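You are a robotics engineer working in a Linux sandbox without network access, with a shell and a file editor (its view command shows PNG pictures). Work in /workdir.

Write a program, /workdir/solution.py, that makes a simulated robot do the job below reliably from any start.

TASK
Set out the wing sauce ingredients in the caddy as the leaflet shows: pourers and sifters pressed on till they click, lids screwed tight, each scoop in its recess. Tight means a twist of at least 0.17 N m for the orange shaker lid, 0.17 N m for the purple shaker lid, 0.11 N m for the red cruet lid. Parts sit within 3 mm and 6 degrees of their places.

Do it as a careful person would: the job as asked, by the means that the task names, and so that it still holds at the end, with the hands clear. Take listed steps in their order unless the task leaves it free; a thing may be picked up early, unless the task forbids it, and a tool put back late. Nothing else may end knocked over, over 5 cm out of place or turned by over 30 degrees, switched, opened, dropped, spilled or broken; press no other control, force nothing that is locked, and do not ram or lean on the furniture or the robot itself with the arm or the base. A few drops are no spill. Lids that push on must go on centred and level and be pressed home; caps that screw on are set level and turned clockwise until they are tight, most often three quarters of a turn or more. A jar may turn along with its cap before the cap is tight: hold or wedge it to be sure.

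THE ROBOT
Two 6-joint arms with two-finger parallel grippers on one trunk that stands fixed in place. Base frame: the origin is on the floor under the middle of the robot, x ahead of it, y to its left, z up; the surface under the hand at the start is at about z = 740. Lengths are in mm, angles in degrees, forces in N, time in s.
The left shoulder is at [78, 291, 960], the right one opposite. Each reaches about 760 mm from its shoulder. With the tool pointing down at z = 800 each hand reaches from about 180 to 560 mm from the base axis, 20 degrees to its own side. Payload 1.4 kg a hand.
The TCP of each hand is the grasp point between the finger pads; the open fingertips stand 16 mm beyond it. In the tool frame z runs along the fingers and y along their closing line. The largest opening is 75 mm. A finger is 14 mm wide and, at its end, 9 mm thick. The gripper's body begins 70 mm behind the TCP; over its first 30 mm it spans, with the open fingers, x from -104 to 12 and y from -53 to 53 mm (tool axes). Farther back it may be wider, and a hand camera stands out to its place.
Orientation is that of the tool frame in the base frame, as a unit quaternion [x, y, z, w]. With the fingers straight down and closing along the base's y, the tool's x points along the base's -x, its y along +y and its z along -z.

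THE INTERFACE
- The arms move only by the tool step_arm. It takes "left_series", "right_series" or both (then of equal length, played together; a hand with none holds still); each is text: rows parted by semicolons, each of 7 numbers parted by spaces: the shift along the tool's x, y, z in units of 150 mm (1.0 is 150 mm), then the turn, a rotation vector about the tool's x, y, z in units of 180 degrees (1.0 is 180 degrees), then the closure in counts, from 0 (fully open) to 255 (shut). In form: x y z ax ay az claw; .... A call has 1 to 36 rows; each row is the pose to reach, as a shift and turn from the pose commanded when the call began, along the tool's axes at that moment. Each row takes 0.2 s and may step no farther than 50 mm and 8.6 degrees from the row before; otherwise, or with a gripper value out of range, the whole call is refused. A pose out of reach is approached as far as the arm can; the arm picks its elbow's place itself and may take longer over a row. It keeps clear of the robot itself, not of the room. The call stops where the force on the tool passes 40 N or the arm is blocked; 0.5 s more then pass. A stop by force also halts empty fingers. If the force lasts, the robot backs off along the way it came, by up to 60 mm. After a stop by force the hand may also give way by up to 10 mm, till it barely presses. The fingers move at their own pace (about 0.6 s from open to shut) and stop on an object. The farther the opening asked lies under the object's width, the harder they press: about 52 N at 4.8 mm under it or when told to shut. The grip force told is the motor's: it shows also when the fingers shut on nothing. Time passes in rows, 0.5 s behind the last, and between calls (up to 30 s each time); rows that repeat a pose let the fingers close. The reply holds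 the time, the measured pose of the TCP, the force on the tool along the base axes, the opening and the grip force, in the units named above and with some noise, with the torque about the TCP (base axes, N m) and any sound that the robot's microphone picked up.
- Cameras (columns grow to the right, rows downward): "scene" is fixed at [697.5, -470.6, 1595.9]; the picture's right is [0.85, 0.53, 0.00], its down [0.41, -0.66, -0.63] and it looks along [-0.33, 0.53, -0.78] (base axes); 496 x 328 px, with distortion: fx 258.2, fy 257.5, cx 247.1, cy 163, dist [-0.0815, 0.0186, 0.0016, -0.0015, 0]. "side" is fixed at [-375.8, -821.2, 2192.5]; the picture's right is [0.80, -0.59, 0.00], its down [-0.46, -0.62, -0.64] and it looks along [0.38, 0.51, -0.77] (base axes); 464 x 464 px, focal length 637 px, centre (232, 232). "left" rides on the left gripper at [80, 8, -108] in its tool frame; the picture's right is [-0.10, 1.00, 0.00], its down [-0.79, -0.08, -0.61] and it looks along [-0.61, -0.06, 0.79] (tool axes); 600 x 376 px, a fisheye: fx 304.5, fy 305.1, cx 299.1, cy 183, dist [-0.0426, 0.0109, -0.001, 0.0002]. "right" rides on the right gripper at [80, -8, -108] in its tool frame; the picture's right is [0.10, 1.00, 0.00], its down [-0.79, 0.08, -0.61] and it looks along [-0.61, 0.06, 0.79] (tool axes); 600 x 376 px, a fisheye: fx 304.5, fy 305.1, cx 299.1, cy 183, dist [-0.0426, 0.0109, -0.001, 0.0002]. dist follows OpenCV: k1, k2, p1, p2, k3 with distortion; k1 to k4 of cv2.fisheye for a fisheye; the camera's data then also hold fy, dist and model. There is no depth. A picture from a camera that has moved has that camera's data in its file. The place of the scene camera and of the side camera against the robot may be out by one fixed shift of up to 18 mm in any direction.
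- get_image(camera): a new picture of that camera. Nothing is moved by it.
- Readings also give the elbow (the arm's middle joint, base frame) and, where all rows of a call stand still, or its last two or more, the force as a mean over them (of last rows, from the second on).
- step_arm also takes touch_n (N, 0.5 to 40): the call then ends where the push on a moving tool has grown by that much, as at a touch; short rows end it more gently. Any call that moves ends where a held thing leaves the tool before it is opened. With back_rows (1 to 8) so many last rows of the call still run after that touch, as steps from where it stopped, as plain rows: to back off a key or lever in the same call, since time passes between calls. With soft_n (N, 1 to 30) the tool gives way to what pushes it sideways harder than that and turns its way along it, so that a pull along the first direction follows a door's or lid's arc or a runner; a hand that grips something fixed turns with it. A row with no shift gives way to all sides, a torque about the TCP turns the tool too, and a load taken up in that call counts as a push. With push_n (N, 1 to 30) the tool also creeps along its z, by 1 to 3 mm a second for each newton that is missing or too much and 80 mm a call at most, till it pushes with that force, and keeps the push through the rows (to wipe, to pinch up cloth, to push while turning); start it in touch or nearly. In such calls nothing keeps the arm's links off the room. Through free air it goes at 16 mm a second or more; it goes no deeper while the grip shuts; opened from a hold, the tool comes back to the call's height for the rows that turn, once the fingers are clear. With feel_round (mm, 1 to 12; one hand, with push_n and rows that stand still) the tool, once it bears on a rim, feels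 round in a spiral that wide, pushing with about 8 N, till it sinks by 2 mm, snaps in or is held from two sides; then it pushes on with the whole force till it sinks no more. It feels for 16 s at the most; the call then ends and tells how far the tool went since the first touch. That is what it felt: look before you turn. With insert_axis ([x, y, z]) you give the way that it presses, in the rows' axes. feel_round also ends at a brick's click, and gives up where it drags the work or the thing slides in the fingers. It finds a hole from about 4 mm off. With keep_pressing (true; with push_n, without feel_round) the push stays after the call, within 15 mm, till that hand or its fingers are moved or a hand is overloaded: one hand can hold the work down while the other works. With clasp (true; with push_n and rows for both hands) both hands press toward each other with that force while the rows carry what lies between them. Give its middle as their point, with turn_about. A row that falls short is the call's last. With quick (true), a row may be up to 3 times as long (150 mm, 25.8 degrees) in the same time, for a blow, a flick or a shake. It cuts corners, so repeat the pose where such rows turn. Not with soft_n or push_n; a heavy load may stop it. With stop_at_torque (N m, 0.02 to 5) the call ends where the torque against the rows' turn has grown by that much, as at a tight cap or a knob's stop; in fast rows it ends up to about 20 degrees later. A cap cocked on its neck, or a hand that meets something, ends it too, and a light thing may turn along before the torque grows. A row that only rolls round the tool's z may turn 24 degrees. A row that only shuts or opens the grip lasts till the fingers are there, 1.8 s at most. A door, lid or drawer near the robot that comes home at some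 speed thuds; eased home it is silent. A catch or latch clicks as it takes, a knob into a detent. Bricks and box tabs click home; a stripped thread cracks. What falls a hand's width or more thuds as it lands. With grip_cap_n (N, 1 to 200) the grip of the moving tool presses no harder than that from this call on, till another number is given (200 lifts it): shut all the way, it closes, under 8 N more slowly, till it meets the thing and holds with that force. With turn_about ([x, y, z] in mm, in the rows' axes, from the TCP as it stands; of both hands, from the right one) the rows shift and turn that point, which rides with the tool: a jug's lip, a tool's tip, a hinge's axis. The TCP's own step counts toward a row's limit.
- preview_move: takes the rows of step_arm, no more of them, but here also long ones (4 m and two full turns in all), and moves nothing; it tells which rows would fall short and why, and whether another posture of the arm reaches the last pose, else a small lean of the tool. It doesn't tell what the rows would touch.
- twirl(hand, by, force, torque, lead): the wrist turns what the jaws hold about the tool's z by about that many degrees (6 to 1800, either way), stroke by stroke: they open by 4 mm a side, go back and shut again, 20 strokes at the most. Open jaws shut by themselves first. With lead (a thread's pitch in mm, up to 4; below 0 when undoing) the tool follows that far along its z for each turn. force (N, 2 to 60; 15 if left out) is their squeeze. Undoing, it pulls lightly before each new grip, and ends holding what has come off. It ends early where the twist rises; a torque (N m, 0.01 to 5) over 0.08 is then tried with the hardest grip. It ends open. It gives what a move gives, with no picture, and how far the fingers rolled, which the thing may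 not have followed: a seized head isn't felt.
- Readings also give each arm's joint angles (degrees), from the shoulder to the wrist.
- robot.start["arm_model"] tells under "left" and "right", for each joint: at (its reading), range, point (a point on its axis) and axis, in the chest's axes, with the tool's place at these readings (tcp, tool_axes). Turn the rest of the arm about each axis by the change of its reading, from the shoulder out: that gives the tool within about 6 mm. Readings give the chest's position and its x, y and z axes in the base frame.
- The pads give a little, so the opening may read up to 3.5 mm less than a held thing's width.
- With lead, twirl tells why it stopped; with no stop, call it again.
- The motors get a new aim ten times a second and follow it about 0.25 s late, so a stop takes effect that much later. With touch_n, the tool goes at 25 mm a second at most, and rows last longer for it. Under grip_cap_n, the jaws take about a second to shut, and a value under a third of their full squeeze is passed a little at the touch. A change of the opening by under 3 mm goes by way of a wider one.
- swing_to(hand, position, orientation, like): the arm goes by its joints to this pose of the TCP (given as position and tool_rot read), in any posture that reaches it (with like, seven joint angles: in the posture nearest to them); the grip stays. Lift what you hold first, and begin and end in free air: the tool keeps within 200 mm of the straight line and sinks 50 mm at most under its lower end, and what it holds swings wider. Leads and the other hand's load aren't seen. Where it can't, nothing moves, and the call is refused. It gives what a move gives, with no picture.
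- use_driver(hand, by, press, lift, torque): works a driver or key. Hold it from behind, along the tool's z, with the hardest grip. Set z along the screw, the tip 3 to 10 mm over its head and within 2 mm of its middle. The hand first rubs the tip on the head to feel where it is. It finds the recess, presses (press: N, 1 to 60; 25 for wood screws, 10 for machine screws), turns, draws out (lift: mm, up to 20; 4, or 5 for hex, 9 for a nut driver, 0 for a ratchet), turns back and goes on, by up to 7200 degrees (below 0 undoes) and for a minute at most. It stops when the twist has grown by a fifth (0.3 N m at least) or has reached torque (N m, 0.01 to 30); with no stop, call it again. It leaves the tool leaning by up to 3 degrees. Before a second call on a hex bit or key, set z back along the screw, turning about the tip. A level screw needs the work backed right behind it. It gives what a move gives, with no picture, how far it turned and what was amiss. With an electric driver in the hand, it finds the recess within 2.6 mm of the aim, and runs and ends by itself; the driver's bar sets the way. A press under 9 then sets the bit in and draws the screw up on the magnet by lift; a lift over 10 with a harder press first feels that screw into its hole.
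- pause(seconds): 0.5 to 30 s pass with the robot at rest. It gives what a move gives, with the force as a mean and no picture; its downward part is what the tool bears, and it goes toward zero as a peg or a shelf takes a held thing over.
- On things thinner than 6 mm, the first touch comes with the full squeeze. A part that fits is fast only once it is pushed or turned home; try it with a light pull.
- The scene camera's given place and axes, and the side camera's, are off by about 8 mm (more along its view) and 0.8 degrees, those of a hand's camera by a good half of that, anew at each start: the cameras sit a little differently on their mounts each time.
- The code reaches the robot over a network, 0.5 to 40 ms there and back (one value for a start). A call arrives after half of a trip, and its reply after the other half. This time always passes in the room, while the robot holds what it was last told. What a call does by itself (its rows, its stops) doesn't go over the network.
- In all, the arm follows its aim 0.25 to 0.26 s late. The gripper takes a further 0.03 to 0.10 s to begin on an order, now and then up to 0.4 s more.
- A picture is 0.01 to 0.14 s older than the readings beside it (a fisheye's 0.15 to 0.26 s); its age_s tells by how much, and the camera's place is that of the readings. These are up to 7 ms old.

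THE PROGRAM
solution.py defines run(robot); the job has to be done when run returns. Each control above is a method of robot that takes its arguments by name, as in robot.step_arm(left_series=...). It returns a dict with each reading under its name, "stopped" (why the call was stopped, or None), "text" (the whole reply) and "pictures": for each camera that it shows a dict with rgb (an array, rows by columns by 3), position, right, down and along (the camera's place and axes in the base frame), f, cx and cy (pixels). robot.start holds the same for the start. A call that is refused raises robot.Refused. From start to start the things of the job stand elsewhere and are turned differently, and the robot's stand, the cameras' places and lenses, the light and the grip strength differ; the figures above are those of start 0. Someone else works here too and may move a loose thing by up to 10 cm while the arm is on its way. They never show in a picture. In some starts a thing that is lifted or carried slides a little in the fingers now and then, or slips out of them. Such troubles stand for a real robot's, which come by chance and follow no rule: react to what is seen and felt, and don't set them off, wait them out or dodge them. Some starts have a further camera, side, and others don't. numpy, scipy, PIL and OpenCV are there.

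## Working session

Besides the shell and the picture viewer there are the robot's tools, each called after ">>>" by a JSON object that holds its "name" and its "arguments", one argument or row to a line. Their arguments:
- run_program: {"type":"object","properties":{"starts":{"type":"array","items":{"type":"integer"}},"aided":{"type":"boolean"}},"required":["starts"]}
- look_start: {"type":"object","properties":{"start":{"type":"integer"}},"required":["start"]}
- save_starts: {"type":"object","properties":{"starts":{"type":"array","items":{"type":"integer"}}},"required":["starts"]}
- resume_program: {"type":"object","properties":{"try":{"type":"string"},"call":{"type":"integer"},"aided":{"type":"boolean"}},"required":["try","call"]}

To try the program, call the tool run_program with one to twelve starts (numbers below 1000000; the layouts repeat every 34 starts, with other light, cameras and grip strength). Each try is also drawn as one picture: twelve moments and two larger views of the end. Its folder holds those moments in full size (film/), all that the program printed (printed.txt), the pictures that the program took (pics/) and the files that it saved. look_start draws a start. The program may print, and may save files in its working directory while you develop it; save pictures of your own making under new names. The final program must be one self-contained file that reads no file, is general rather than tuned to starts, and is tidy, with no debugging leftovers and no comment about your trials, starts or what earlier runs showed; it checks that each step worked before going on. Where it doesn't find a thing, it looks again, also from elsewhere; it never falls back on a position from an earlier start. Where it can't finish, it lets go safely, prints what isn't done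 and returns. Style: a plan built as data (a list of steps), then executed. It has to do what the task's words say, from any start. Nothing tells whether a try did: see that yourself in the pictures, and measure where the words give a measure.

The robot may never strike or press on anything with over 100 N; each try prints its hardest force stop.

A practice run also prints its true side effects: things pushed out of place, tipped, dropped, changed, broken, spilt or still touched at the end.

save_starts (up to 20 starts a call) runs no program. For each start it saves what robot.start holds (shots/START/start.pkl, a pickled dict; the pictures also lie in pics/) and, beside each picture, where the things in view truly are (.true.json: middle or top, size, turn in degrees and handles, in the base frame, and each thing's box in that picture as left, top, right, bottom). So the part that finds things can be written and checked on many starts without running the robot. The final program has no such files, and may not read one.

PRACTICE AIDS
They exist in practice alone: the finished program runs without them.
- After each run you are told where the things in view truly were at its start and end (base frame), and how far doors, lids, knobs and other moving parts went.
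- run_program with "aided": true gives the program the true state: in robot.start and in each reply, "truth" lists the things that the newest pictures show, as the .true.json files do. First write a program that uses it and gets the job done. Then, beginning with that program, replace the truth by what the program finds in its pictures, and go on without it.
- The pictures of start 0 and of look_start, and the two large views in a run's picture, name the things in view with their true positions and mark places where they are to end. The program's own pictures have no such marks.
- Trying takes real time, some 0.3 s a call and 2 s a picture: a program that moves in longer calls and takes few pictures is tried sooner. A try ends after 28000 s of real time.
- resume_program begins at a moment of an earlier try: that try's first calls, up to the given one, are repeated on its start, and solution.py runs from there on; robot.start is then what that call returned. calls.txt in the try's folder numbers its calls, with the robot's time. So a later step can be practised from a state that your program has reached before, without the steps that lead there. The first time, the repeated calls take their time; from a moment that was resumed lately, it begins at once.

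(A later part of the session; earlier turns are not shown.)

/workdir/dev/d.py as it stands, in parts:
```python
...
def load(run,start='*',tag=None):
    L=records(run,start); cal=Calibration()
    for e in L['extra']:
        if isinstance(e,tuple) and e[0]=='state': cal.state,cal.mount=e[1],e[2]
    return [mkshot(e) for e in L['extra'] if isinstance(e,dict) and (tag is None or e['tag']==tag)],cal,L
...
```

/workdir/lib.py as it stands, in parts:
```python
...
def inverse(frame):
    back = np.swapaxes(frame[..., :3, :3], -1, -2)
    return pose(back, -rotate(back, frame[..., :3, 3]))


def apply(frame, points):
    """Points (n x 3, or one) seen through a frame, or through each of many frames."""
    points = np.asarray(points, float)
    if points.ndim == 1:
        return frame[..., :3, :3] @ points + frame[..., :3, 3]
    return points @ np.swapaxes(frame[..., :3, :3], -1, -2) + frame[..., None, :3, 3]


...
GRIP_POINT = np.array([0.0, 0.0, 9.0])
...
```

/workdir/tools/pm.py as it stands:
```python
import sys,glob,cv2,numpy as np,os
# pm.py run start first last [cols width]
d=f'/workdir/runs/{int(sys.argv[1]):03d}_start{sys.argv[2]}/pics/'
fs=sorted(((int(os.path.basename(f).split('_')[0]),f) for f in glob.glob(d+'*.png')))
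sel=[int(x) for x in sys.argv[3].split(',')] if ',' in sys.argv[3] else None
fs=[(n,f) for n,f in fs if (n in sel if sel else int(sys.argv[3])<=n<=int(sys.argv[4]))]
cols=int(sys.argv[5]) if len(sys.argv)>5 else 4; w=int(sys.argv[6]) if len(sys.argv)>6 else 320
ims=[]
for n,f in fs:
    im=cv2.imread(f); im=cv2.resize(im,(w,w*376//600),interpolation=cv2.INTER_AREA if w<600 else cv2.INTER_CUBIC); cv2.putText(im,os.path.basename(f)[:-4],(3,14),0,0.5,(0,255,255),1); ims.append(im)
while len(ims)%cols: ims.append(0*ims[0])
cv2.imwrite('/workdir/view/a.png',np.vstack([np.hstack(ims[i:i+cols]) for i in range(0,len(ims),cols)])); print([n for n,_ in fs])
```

View /workdir/view/b.png

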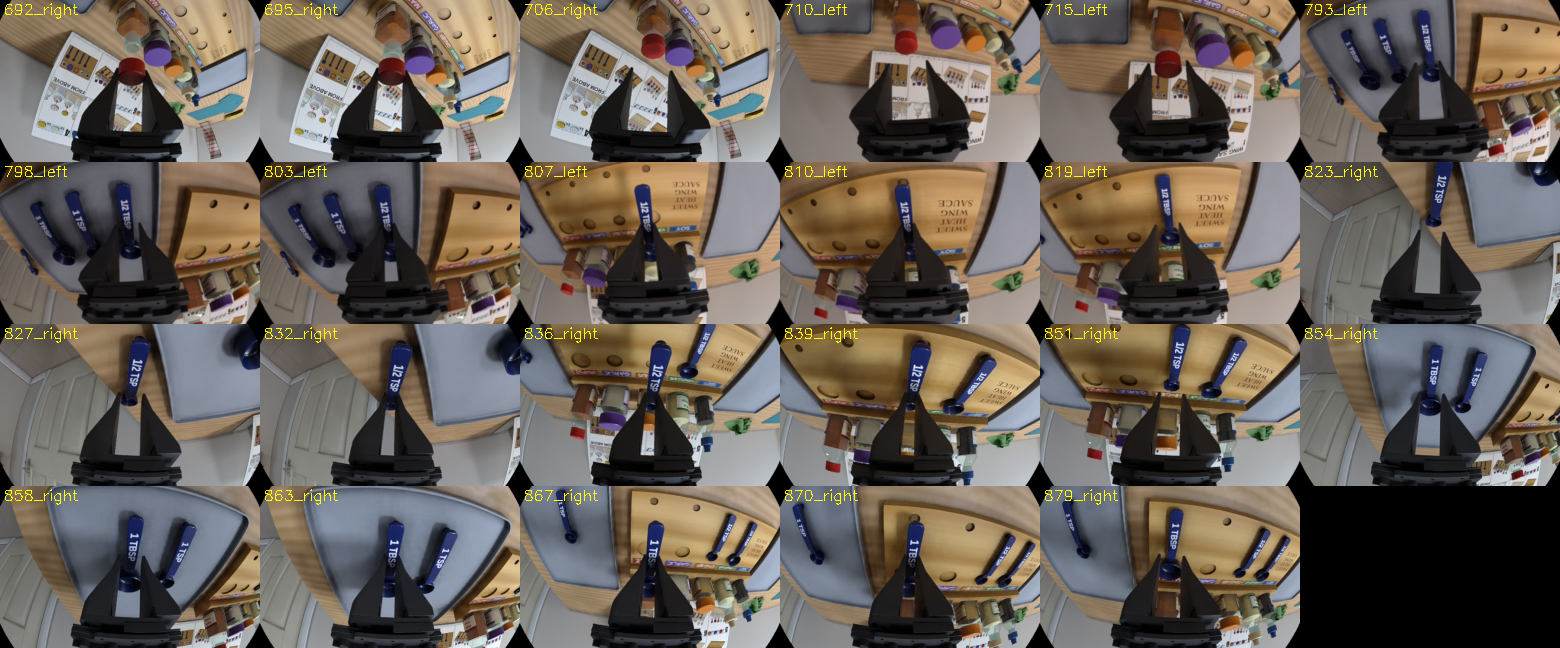

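View /workdir/view/a.png

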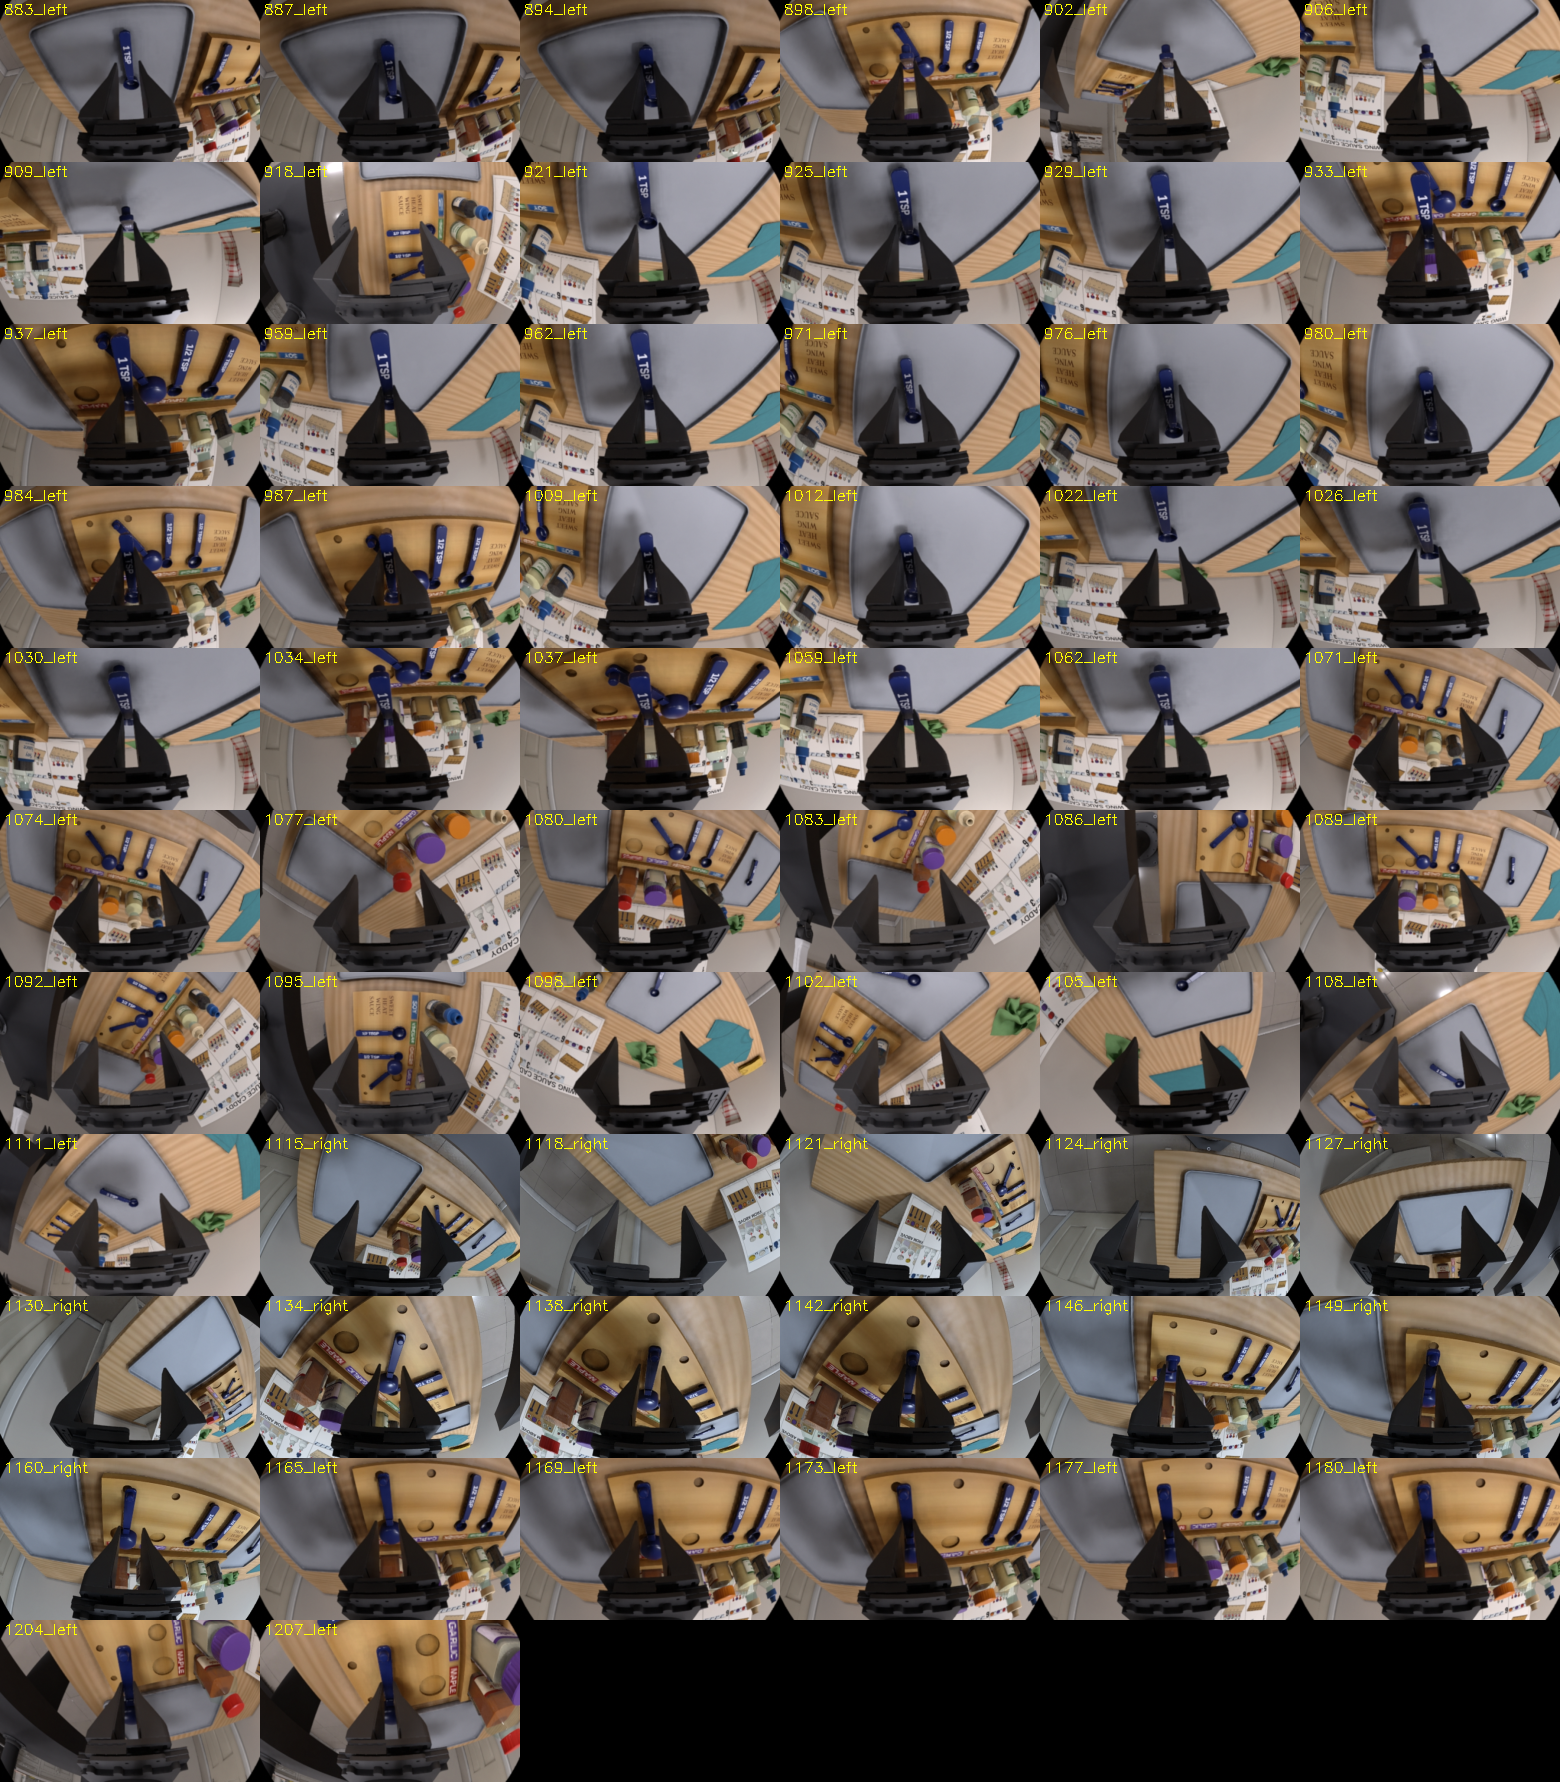

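```bash
cd /workdir && python3 tools/pm.py 42 1017 879,883,887,894,898,902 0 3 520; cp view/a.png view/b.png; sed -n 876,902p runs/042_start1017/calls.txt | tr '\n' ';'; ls runs/042_start1012/pics | grep png | sed 's/.png//' | sort -n | awk -F_ '$1>60 && $1<520' | tr '\n' ' '; python3 tools/pm.py 42 1012 95 450 8 200; cat src/02t_things.py
```

```text
[879, 883, 887, 894, 898, 902]
876 1606.2 s step_arm;877 1607.3 s pause;878 1607.3 s get_image;879 1609.7 s step_arm;880 1610.8 s step_arm;881 1612.4 s step_arm;882 1614.1 s step_arm;883 1621.9 s step_arm;884 1624.2 s step_arm;885 1626.8 s step_arm;886 1629.1 s step_arm;887 1631.5 s step_arm;888 1634.0 s step_arm;889 1636.5 s step_arm;890 1639.3 s step_arm;891 1641.8 s step_arm;892 1644.8 s step_arm;893 1652.5 s step_arm;894 1655.1 s step_arm;895 1657.8 s step_arm;896 1660.4 s step_arm;897 1662.5 s step_arm;898 1667.8 s step_arm;899 1668.8 s pause;900 1668.8 s get_image;901 1672.5 s step_arm;902 1673.5 s pause;061_left 065_left 068_left 072_left 076_left 079_left 083_left 087_left 090_left 094_left 098_left 103_left 108_left 111_left 126_left 130_left 134_left 139_left 142_left 145_left 149_left 153_left 159_left 167_left 170_left 173_left 177_left 181_left 185_left 189_left 194_left 199_left 202_left 209_left 212_left 221_left 226_left 231_left 237_left 241_left 244_left 247_left 251_left 256_left 261_left 264_left 278_left 281_left 285_left 290_left 295_left 298_left 315_left 318_left 322_left 327_left 331_left 335_left 352_left 355_left 359_left 362_left 365_left 369_left 372_left 375_left 379_left 383_left 387_left 390_left 393_left 397_left 400_left 403_left 407_left 411_left 415_left 419_left 422_left 425_left 429_left 433_left 437_left 440_left 443_left 447_left 450_left 453_left 456_left 459_left 463_left 466_left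 469_left 472_left 475_left 481_right 486_right 491_right 495_right 498_right 515_right 518_right [98, 103, 108, 111, 126, 130, 134, 139, 142, 145, 149, 153, 159, 167, 170, 173, 177, 181, 185, 189, 194, 199, 202, 209, 212, 221, 226, 231, 237, 241, 244, 247, 251, 256, 261, 264, 278, 281, 285, 290, 295, 298, 315, 318, 322, 327, 331, 335, 352, 355, 359, 362, 365, 369, 372, 375, 379, 383, 387, 390, 393, 397, 400, 403, 407, 411, 415, 419, 422, 425, 429, 433, 437, 440, 443, 447, 450]
# ---------------------------------------------------------------------------- things

TILTS = (-30, -20, -10, 0, 10, 20, 26, 32, 37, 41, 45, 48, 52, 57, 62, 67)
HIGH_TILTS = (-15, 0, 20, 37, 45, 48, 52, 57, 62)
FALLEN_TILTS = tuple(side * tilt for side in (-1, 1) for tilt in (*range(25, 70, 5), *range(75, 160, 15)))
ALL_ROUND = tuple(range(0, 360, 10))
GLASS = (-0.05, 0.3, 0.8)
SMALL = "pourer", "sifter", "lid"


@dataclass(frozen=True)
class Grip:
    """A place to hold a thing by: the point under the fingertips, the width there, and how the tool may stand.

    dip is how much deeper the fingers go if nothing stops them.
    """
    point: tuple
    width: float
    headings: tuple = ALL_ROUND
    tilts: tuple = TILTS
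    cost: float = 0.0
    dip: float = 0.0


@dataclass(frozen=True)
class Kind:
    """What is known of a thing beforehand. Its frame has its origin under its upright axis.

    drawn lists blocks, the one of its colour first, each with the weights of its rim, its sides and its foot.
    colour is a logarithm, taken against the caddy's bamboo. period is the turn after which it looks the same.
    righting lists the grips on it when it has fallen over.
    """
    name: str
    family: str
    colour: tuple
    drawn: tuple
    solids: tuple
    grips: tuple
    righting: tuple = ()
    period: float = 0.0
    weight: float = 0.0

    @property
    def top(self):
        return max(block.high for block in self.solids)

    @property
    def body(self):
        """The block of its colour."""
        return self.drawn[0][0]

    def edges(self, eye):
        parts = []
        for block, rim, sides, foot in self.drawn:
            around = 4 * int(np.clip((block.width + block.depth) / 7, 3, 11))
            upward = int(np.clip((block.high - block.low) / 4 + 1, 2, 10))
            shown = (block.facing(around, eye) > 0) | (eye[2] > block.high)
            shown &= rim == 1 or eye[2] - block.high > 0.4 * norm(eye[:2])  # Faint rims show only from above.
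            parts += [block.rim(around, weight=rim)[shown], block.limbs(upward, eye, weight=sides),
                      block.foot(around, eye, weight=foot)]
        if self.family in SMALL and eye[2] < -0.2 * norm(eye):
            parts.append(disc(self.body.width - 5.5, -1, 0).rim(28))
        edges = Edges.join(parts)
        edges = edges[edges.weight > 0]
        for block in self.solids if self.family in ("pourer", "scoop") else [self.body] * int(eye[2] < self.body.high):
            edges = edges[~block.crosses(eye, edges.places, -0.7)]
        return edges

    @property
    def flip(self):
        """The turn that swaps the ends of its body."""
        return pose(ry(180), (self.body.low + self.body.high) * UP)

    @property
    def hull(self):
        """Points round the top and the foot of each block."""
        return np.vstack([replace(block, high=height).outline(8)[0]
                          for block in self.solids for height in (block.low, block.high)])

    def bowl_outline(self, eye):
        """A scoop's bowl against what lies round it."""
        bowl, darker = self.solids[0], (-1, -1, 0)
        edges = Edges.join([bowl.rim(60, darker)[bowl.facing(60, eye) <= 0], bowl.foot(60, eye, darker),
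                            bowl.limbs(4, eye, darker)])
        return edges[~np.any([block.crosses(eye, edges.places) | (block.distance(edges.places) < 2.5)
                              for block in self.solids[1:]], 0)]

    def rims(self, only_round):
        return Edges.join([block.rim(40, weight=rim) for block, rim, _, _ in self.drawn
                           if rim == 1 and (block.depth == 2 * block.corner or not only_round)])


def righting_grips(height, side, corner):
    """Grips all round a round body; across the faces or the corners of a square one."""
    if 2 * corner == side:
        return (Grip((0, 0, height), side, tilts=FALLEN_TILTS),)
    diagonal = 2 * corner + np.sqrt(2) * (side - 2 * corner)
    return tuple(Grip((0, 0, height), width, tuple(range(first, 360, 90)), FALLEN_TILTS)
                 for first, width in ((0, side), (45, diagonal)))


def cruet(name, colour, weight, side, corner, neck, heights):
    fill, shoulder_z, neck_z, top = heights
    drawn = ((square(side - 3.6, corner - 1.8, 5, fill), 1, 1, 0.6), (disc(neck, neck_z, top - 0.7), 1, 1, 1),
             (disc(neck - 4.5, 0, top), 0.4, 0, 0))
    solids = (square(side, corner, 0, shoulder_z), disc(neck, shoulder_z, neck_z, taper=(neck - side) / 2),
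              disc(neck, neck_z, top))
    period = 0 if 2 * corner == side else 90
    grips = (Grip((0, 0, neck_z + 2), neck),)
    return Kind(name, "bottle", colour, drawn, solids, grips, righting_grips(48, side, corner), period, weight)


def shaker(name, colour, weight, side, mouth, fill, top):
    ring = disc(mouth + 6.5, top - 15.6, top - 7.6)
    drawn = ((square(side - 4.3, 0.235 * side - 2, 7, fill), 1, 1, 0.6), (disc(mouth, top - 8, top - 0.5), 1, 1, 0),
             (disc(mouth - 3, 0, top + 1), 0.6, 0, 0), (ring, 0.5, 1, 1))
    solids = (square(side, 9, 0, top - 22), ring, disc(mouth, 0, top))
    grips = (Grip((0, 0, top - 14), ring.width),)
    return Kind(name, "bottle", colour, drawn, solids, grips, righting_grips(40, side, 0.235 * side), 90, weight)


def pourer(name, colour, size):
    collar, spout, lip = disc(size, 0, 13.8), disc(11.9, 14, 27, taper=-1.8), disc(13.9, 27.5, 29)
    drawn = ((collar, 1, 1, 1), (spout, 0, 1, 0), (lip, 1, 0, 0), (disc(10.3, 0, 29), 1, 0, 0))
    grips = (Grip((0, 0, 2.5), size), Grip((0, 0, 16.5), 14.3, tilts=HIGH_TILTS, cost=1.5))
    return Kind(name, "pourer", colour, drawn, (collar, disc(13, 14, 29)), grips, righting_grips(1.5, size, size / 2))


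def cap(name, family, colour, size, top, grip_low):
    body = disc(size, 0, top)
    grips = (Grip((0, 0, grip_low), size), Grip((0, 0, top - 6), size, tilts=HIGH_TILTS, cost=1.5))
    righting = righting_grips(top / 2 - 7, size, size / 2)
    return Kind(name, family, colour, ((body, 1, 1, 1),), (body,), grips[:1 + (family == "lid")], righting)


def scoop(name, size, top):
    bowl, peg = disc(size, 0, top, taper=2.8), disc(8.2, 0, 10, y=FOOT_Y - BOWL_Y)
    start, end = size / 2 + 9.2, 102.3
    handle = Block(13, end - start, 4, 10.3, 15.1, y=-(end + start) / 2)
    neck = Block(9, 12, 0, top - 4, top - 0.5, y=-size / 2 - 5)
    across = (90, -90)
    slanted = tuple(side + lean for lean in (-45, -30, -15, 0, 15, 30, 45) for side in across)
    grips = (*(Grip((0, -along, 7), 13, across) for along in (start + 9, start + 24, 76)),
             Grip((0, -93, 7), 13, across, cost=1.0),
             Grip((0, 0, 2.5), size, slanted, cost=1.2), Grip((0, 0, max(top - 8, 7)), size, slanted, cost=2.0),
             *(Grip((0, -along, 13.6), 13, across, (-10, 0, 10), cost=2.0, dip=2.0) for along in (start + 15, 70)))
    return Kind(name, "scoop", (-2.45, -2.1, -0.9), ((bowl, 1, 1, 1), (handle, 1, 0, 1), (peg, 0, 1, 0.6)),
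                (bowl, handle, peg, neck), grips, period=360)


KINDS = {kind.name: kind for kind in (
    cruet("soy cruet", (-0.95, -0.75, -0.25), 2.2, 41, 20.5, 19.0, (77.5, 84, 100.2, 122)),
    cruet("vinegar cruet", (0.27, 0.5, 0.8), 2.5, 46.2, 23.1, 24.7, (77.7, 84, 100.4, 126)),
    cruet("maple cruet", (0.0, -0.2, -0.22), 3.7, 44.4, 9.8, 22.9, (85.3, 92, 108, 128)),
    shaker("ginger shaker", (-0.03, 0.1, 0.27), 1.5, 41.8, 28.4, 62.0, 88),
    shaker("garlic shaker", (0.13, 0.4, 0.82), 1.8, 50.9, 36.2, 68.4, 94),
    pourer("blue pourer", (-1.7, -0.9, 0.1), 25.3), pourer("beige pourer", (0.0, 0.1, 0.35), 31.5),
    cap("yellow sifter", "sifter", (0.1, 0.2, -0.4), 34.6, 8.6, 1.5),
    cap("white sifter", "sifter", (0.2, 0.4, 0.9), 42.6, 8.6, 1.5),
    cap("red cruet lid", "lid", (0.0, -1.0, -0.5), 30.2, 17.0, 4),
    cap("orange shaker lid", "lid", (0.1, -0.2, -0.9), 42.3, 19.3, 5),
    cap("purple shaker lid", "lid", (-0.5, -0.6, 0.5), 50.4, 19.3, 5),
    scoop("half teaspoon scoop", 22.2, 11.8), scoop("teaspoon scoop", 27.7, 13.0),
    scoop("half tablespoon scoop", 31.6, 15.0), scoop("tablespoon scoop", 39.6, 19.0))}

TRAY_RIM, TRAY_FLOOR = Block(320, 240, 16, 0, 12, wall=3), Block(320, 240, 16, 0, 4)
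CARD_LEAN, CARD_WIDTH, CARD_HEIGHT = 29.5, 425.0, 304.0
PALER, BLUER = (-0.3, 0.3, 1), (-1, 0, 1)


def tray_edges(eye):
    """A tray's silhouette."""
    return Edges.join([TRAY_RIM.rim(140, BLUER)[TRAY_RIM.facing(140, eye) <= 0], TRAY_RIM.foot(140, eye, BLUER)])


def leaflet_edges(eye):
    """The leaflet's frame has its origin in the middle of its foot, and x toward its back."""
    part, slope, sideways = np.linspace(0.03, 0.97, 30)[:, None], ry(CARD_LEAN) @ UP, np.array([0, 1.0, 0])
    foot = Edges.of((part - 0.5) * CARD_WIDTH * sideways, sideways, slope, PALER)
    return Edges.join([foot] + [Edges.of(CARD_WIDTH / 2 * side + part * CARD_HEIGHT * slope, slope, -side)
                                for side in (-sideways, sideways)])
```

View /workdir/view/b.png

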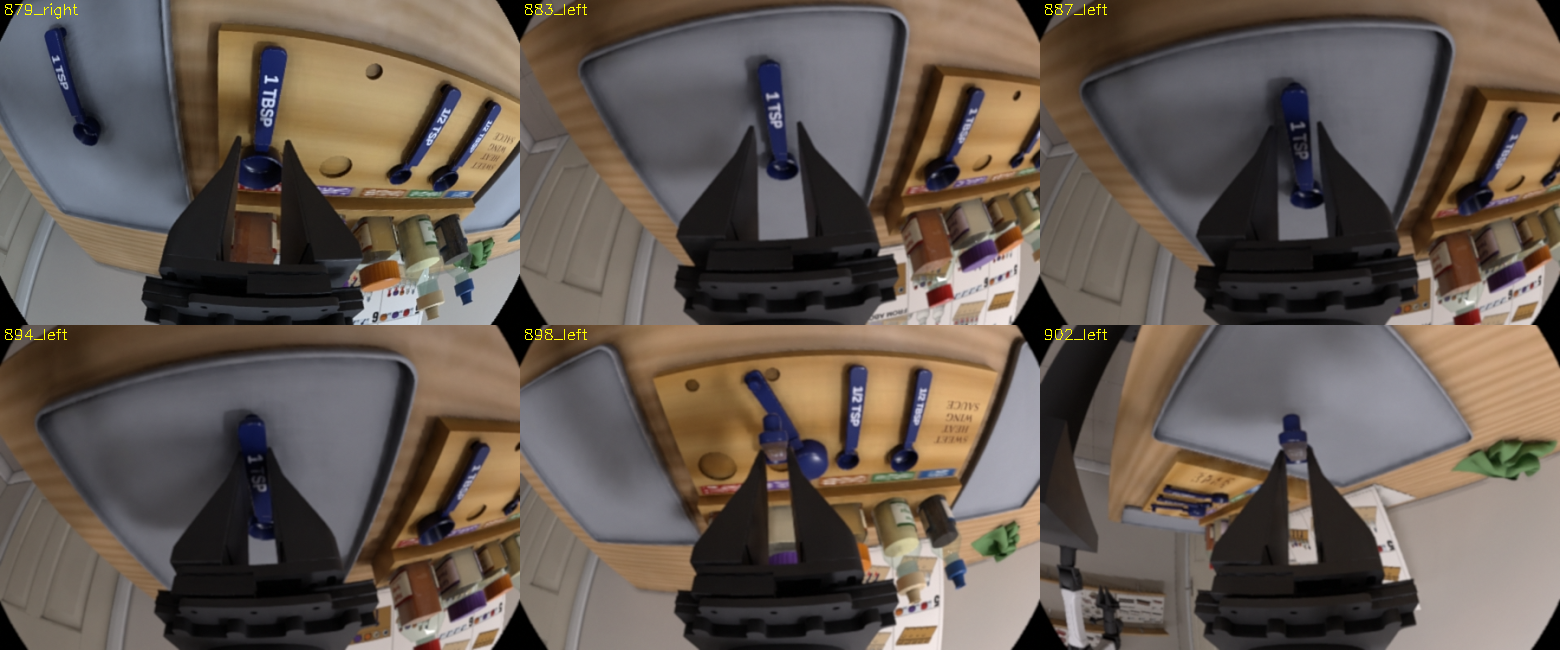

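View /workdir/view/a.png

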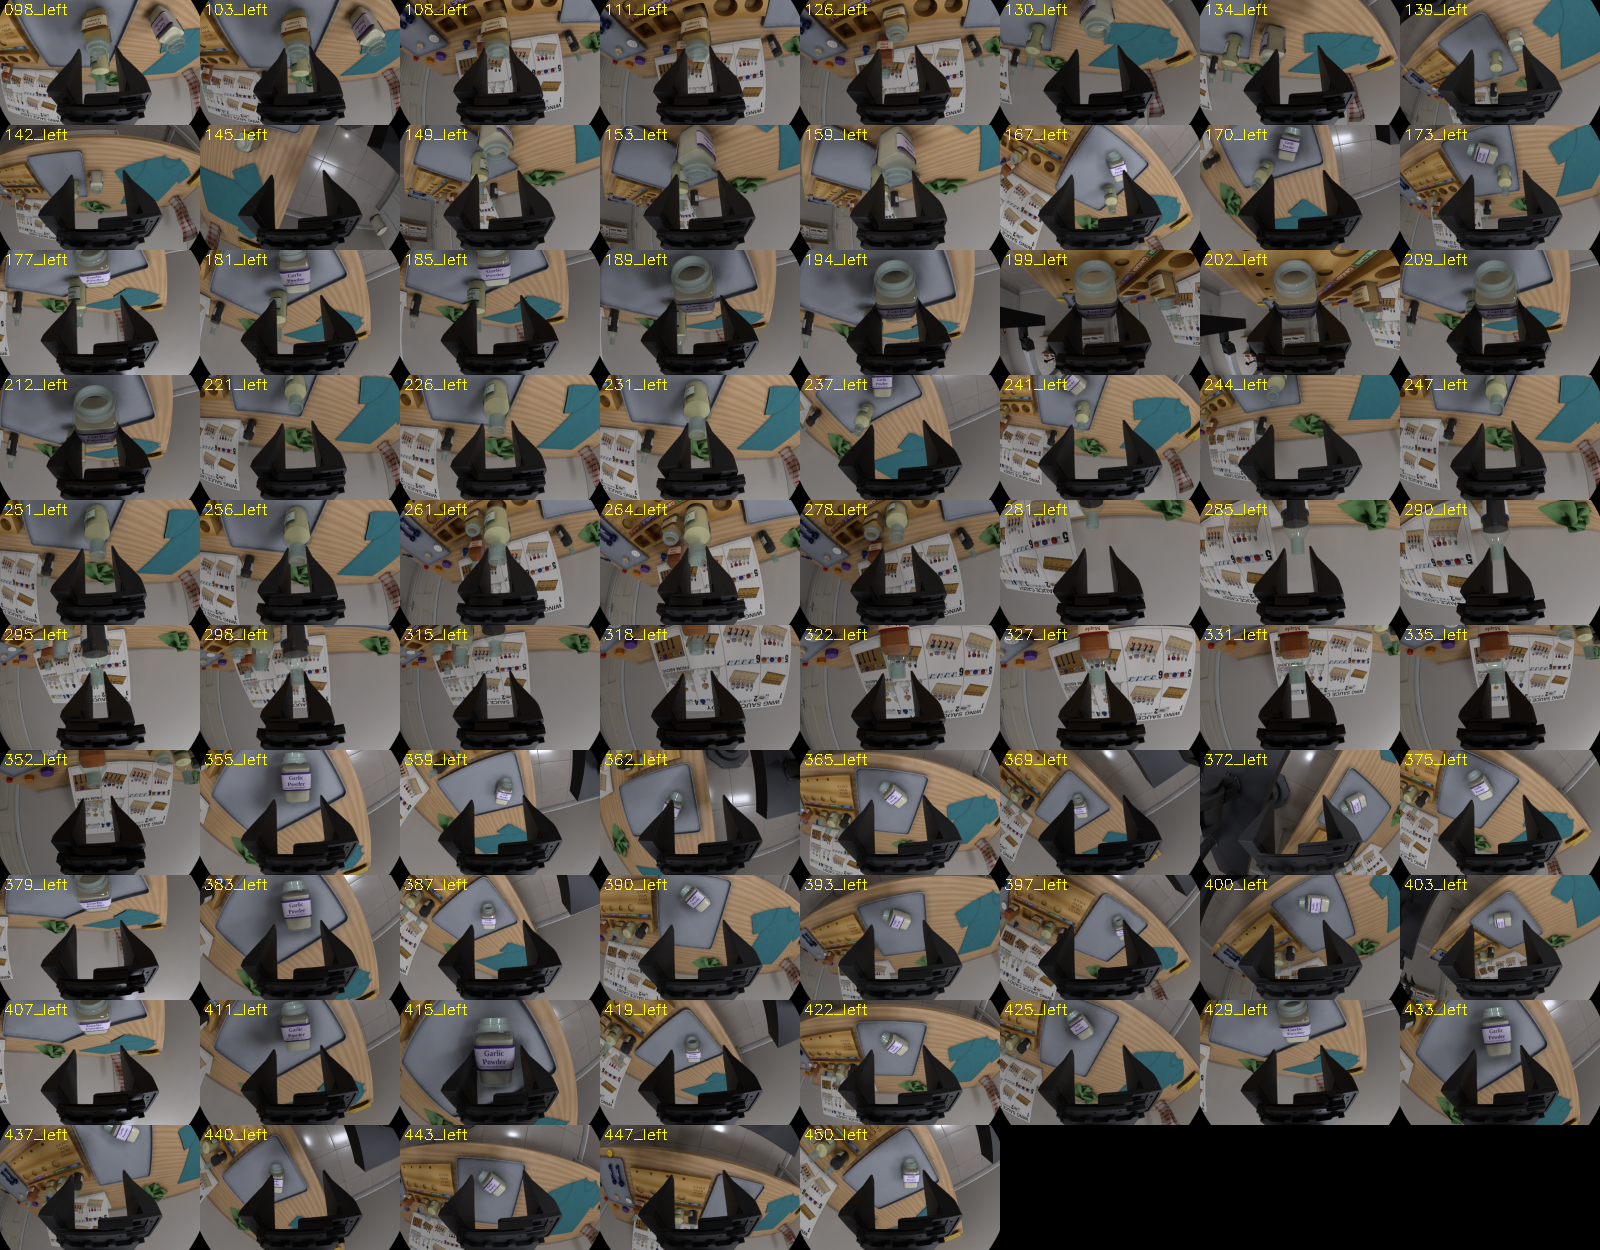

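```bash
cd /workdir && cat > tools/tail.py <<'E'
import sys,glob,cv2,numpy as np,os
# tail.py run start count skip cols width out
d=f'/workdir/runs/{int(sys.argv[1]):03d}_start{sys.argv[2]}/pics/'
fs=sorted(((int(os.path.basename(f).split('_')[0]),f) for f in glob.glob(d+'*.png')))
n,skip,cols,w=map(int,sys.argv[3:7]); fs=fs[-n-skip:len(fs)-skip]
ims=[]
for n,f in fs:
    im=cv2.imread(f)[:300,150:450]; im=cv2.resize(im,(w,w),interpolation=cv2.INTER_AREA); cv2.putText(im,os.path.basename(f)[:-4],(3,14),0,0.45,(0,255,255),1); ims.append(im)
while len(ims)%cols: ims.append(0*ims[0])
cv2.imwrite('/workdir/view/'+sys.argv[7]+'.png',np.vstack([np.hstack(ims[i:i+cols]) for i in range(0,len(ims),cols)]))
E
python3 tools/tail.py 42 1010 36 3 12 130 a; python3 tools/tail.py 42 1011 48 3 12 130 b; python3 tools/tail.py 42 1015 60 3 12 130 c; python3 -c "
import cv2,numpy as np
ims=[cv2.imread(f'view/{n}.png') for n in 'abc']
cv2.imwrite('view/a.png',np.vstack([np.vstack([i,255*np.ones((6,i.shape[1],3),np.uint8)]) for i in ims]))"
```

```text
(no output)
```

View /workdir/view/a.png

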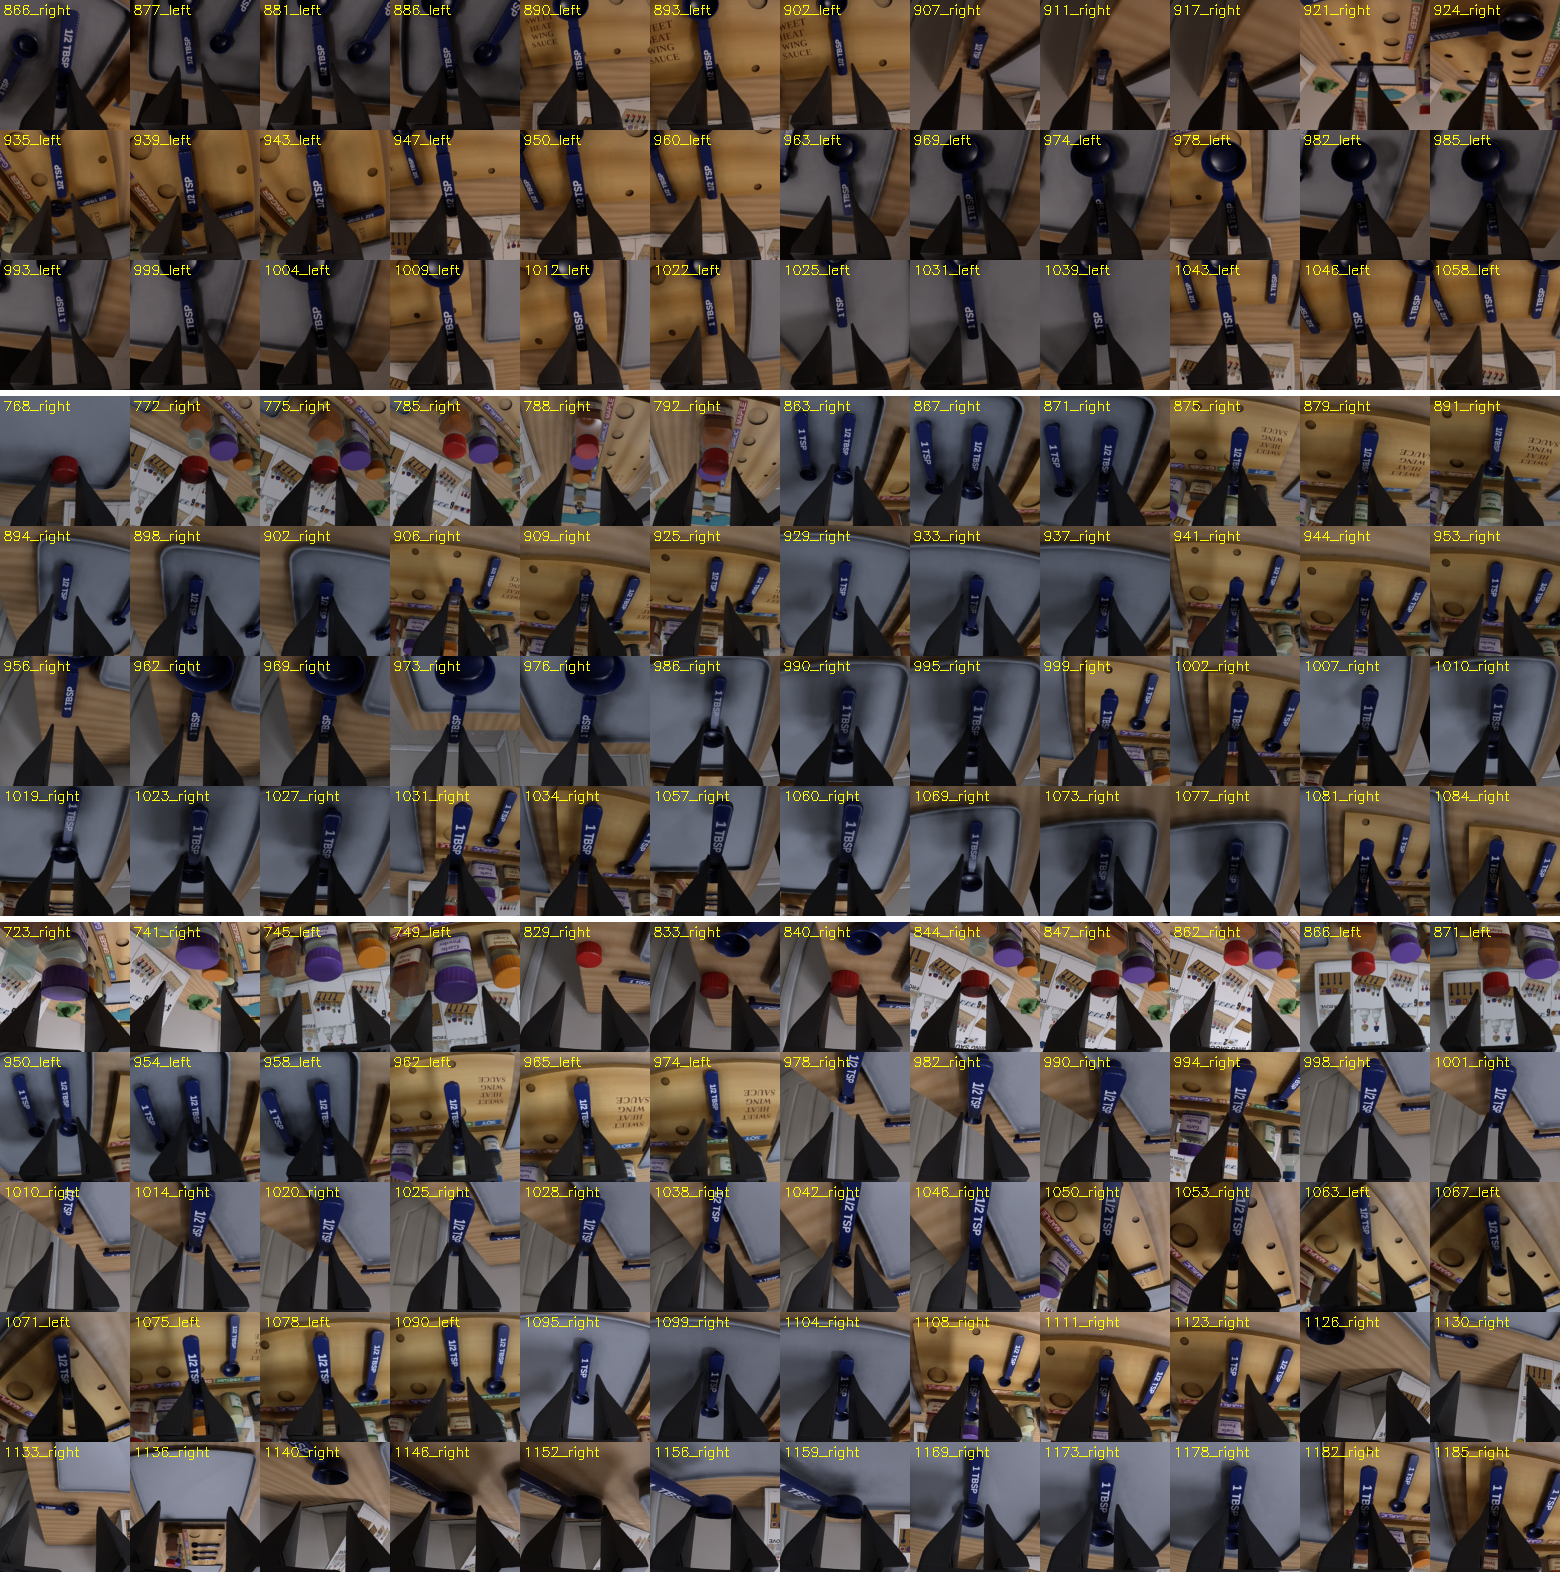

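```bash
cd /workdir && cat dev/d.py | head -70; ./py <<'E'
import glob,pickle
rows=[]
for f in sorted(glob.glob('/workdir/runs/03[3-8]_*/log.pkl')+glob.glob('/workdir/runs/04[01]_*/log.pkl')):
    try: L=pickle.load(open(f,'rb'))
    except Exception as e: print(f,e); continue
    ex=L['extra'] if isinstance(L,dict) else L[1]
    H=[e for e in ex if isinstance(e,tuple) and e[0]=='held' and 'scoop' in e[2]]
    ep=[]
    for e in H:
        if ep and e[1]-ep[-1][-1][1]<=4 and e[2]==ep[-1][-1][2]: ep[-1].append(e)
        else: ep.append([e])
    for E in ep:
        g=apply(inverse(E[0][4]),GRIP_POINT); z=inverse(E[0][4])[:3,2]
        tl=[e[5]['tilt'] for e in E if e[5]]
        rows.append((round(-g[1]),round(g[2],1),round(np.degrees(np.arctan2(z[1],-z[2]))),max(tl) if tl else -1,E[0][2].replace(' scoop',''),f.split('/')[-2],E[0][1],round(E[0][6],1)))
rows.sort()
import collections
for lo,hi in ((-20,15),(15,40),(40,62),(62,85),(85,120)):
    R=[r for r in rows if lo<=r[0]<hi]; print(lo,hi,len(R),'>10:',sum(r[3]>10 for r in R),'>25:',sum(r[3]>25 for r in R))
    for r in R:
        if r[3]>10: print('    ',r)
E
```

```text
import sys,pickle,time,glob; sys.path[:0]=['/workdir','/workdir/tools','/workdir/dev']
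from lib import *; from mont import mont
np.set_printoptions(precision=2,suppress=True,linewidth=170)
def folder(run,start='*'): return sorted(glob.glob(f'/workdir/runs/{run:03d}_start{start}'))[0]
def records(run,start='*'):
    f=folder(run,start); L=pickle.load(open(f+'/log.pkl','rb'))
    for e in L['extra']:
        if isinstance(e,dict): e['folder']=f
    return L
def mkshot(e):
    C=e['camera']; rgb=cv2.imread(f"{e['folder']}/sh/{e['call']}.png")[...,::-1]
    S=Shot(dict(rgb=rgb,f=e['focal'][0],fy=e['focal'][1],cx=e['centre'][0],cy=e['centre'][1],dist=e['dist'],right=C[:3,0],down=C[:3,1],along=C[:3,2],position=C[:3,3]),e['hand'],e['opening'])
    S.camera=C; S.joints,S.play,S.tag,S.rec,S.bamboo=e['joints'],e['play'],e['tag'],e,e.get('bamboo')
    cover_gripper(S,e['mount']); return S
def load(run,start='*',tag=None):
    L=records(run,start); cal=Calibration()
    for e in L['extra']:
        if isinstance(e,tuple) and e[0]=='state': cal.state,cal.mount=e[1],e[2]
    return [mkshot(e) for e in L['extra'] if isinstance(e,dict) and (tag is None or e['tag']==tag)],cal,L
def gam(rgb,g=0.75): return (255*(np.clip(rgb,0,255)/255)**g).astype(np.uint8)
def crop(S,at,half=45,k=4,edges=None,frame=None,g=0.75):
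    """pinhole view toward `at`, upright, +-half mm, k px/mm"""
    eye=S.camera[:3,3]; z=unit(at-eye); x=unit(np.cross(z,UP)+1e-6); y=np.cross(z,x); t=(np.arange(int(2*half*k))+.5)/k-half
    im=gam(sample(S.rgb,S.pixels(at+t[None,:,None]*x+t[:,None,None]*y),cv2.INTER_CUBIC),g)
    if edges is not None:
        P=apply(frame,edges.places)-eye; P=P/(P@z)[:,None]*norm(at-eye)
        for u,v in zip(P@x,P@y): cv2.circle(im,(int((u+half)*k),int((v+half)*k)),1 if k>2.5 else 0,(0,255,0),-1)
    return im
def draw(shot,items,k=1,g=0.8):
    im=cv2.resize(gam(shot.rgb,g),None,fx=k,fy=k,interpolation=cv2.INTER_CUBIC)
    for model,frame,*col in items:
        if frame is None: continue
        for u in shot.project(apply(frame,model(inverse(frame)[:3,3]).places)): cv2.circle(im,(int((u[0]+.5)*k),int((u[1]+.5)*k)),0 if k<2 else 1,col[0] if col else (0,255,0),-1)
    return im
def frames(s,cal):
    from layouts import truth
    T=truth(s%34); c=T['bamboo caddy']; G=cal.caddy@inverse(pose(rz(c['yaw']),[*c['centre'][:2],740])); F={}
    for n,t in T.items():
        if n not in KINDS: continue
        F[n]=G@pose(rz(t['yaw']),[*t['centre'][:2],t['centre'][2]-t['size'][2]/2])
        if 'scoop' in n: F[n]=F[n]@shift(0,t['size'][1]/2-t['size'][0]/2,0)
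    return F
def recs(run,start='*'): return {e['call']:e for e in records(run,start)['extra'] if isinstance(e,dict)}
def showfit(e,name,half=40,k=4,both=True,g=0.6):
    S=mkshot(e); f=[x for x in e['fits'] if x[0]==name][-1]; F=S.camera@f[1]; K=KINDS[name]
    at=apply(F,[0,-35 if K.family=='scoop' else 0,K.top*(0.6 if K.family=='bottle' else .5)]); E=K.edges(inverse(f[1])[:3,3])
    a=crop(S,at,half,k,None,None,g); b=crop(S,at,half,k,E,F,g); cv2.putText(b,f"{e['call']} {f[2]:.2f}",(4,14),0,.5,(255,255,0),1)
    return [a,b] if both else [b]
def save(ims,cols,name='a'):
    h,w=ims[0].shape[:2]; ims=[cv2.resize(i,(w,h)) for i in ims]; ims+=[np.zeros_like(ims[0])]*(-len(ims)%cols)
    cv2.imwrite(f'/workdir/view/{name}.png',np.vstack([np.hstack(ims[i:i+cols]) for i in range(0,len(ims),cols)])[...,::-1])
def true_frame(e,name,caddy=None):
    """true pose (my base frame) of a thing at a record, mapped through the caddy"""
    f=[x for x in e['fits'] if x[0]==name][-1]; t=f[6]
    if t is None: return None
    F=pose(rz(t['yaw']),[*t['centre'][:2],(t['centre'][2]-t['size'][2]/2+t['foot_top_z'][0])/2 if 'foot_top_z' in t else t['centre'][2]-t['size'][2]/2])
    if 'scoop' in name: F=F@shift(0,t['size'][1]/2-t['size'][0]/2,0)
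    return caddy@F
def gauge(run,start='*'):
    L=records(run,start); st=[e for e in L['extra'] if isinstance(e,tuple) and e[0]=='state'][0][1]; c=L['truth']['bamboo caddy']
    return Calibration._caddy(st)@inverse(pose(rz(c['yaw']),[*c['centre'][:2],740])),pose(rz(c['yaw']),[*c['centre'][:2],740])
def load_ck(run,start,call):
    """(crew,left,truth) of a checkpoint, offline"""
    import types,lib
    m=types.ModuleType('solmod'); m.__dict__.update(vars(lib)); sys.modules['solmod']=m; f=folder(run,start); first=pickle.load(open(f+'/ck/lens.pkl','rb'))
    class U(pickle.Unpickler):
        def persistent_load(s,p):
            if p=='robot': return None
            if p[0]=='kind': return KINDS[p[1]]
            if p[0]=='step': return replace(next(x for x in PLAN if x.name==p[1]),stage=p[2])
-20 15 12 >10: 0 >25: 0
15 40 38 >10: 4 >25: 3
     (28, np.float64(18.1), 37, 180, 'half teaspoon', '040_start216', 1164, 10.9)
     (29, np.float64(16.6), 32, 12, 'half teaspoon', '037_start52', 1035, 10.8)
     (31, np.float64(20.3), 32, 178, 'teaspoon', '040_start216', 1287, 11.0)
     (33, np.float64(15.6), -10, 180, 'teaspoon', '040_start216', 1227, 10.9)
40 62 52 >10: 1 >25: 0
     (54, np.float64(15.3), 10, 19, 'tablespoon', '038_start81', 1015, 11.7)
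62 85 101 >10: 8 >25: 4
     (75, np.float64(14.3), -10, 180, 'half teaspoon', '040_start216', 1121, 12.9)
     (75, np.float64(14.3), -10, 180, 'half teaspoon', '040_start216', 1198, 12.6)
     (76, np.float64(15.2), -10, 17, 'half teaspoon', '037_start52', 994, 12.6)
     (76, np.float64(15.4), 20, 23, 'half teaspoon', '038_start88', 913, 12.3)
     (76, np.float64(15.7), 20, 86, 'half teaspoon', '037_start52', 1474, 12.9)
     (76, np.float64(16.1), 20, 18, 'half teaspoon', '037_start52', 1186, 12.7)
     (77, np.float64(14.0), 10, 16, 'half teaspoon', '037_start52', 925, 12.6)
     (78, np.float64(15.8), 10, 180, 'teaspoon', '040_start216', 1252, 12.8)
85 120 2 >10: 1 >25: 1
     (93, np.float64(15.2), 10, 40, 'tablespoon', '040_start208', 1074, 13.0)
```

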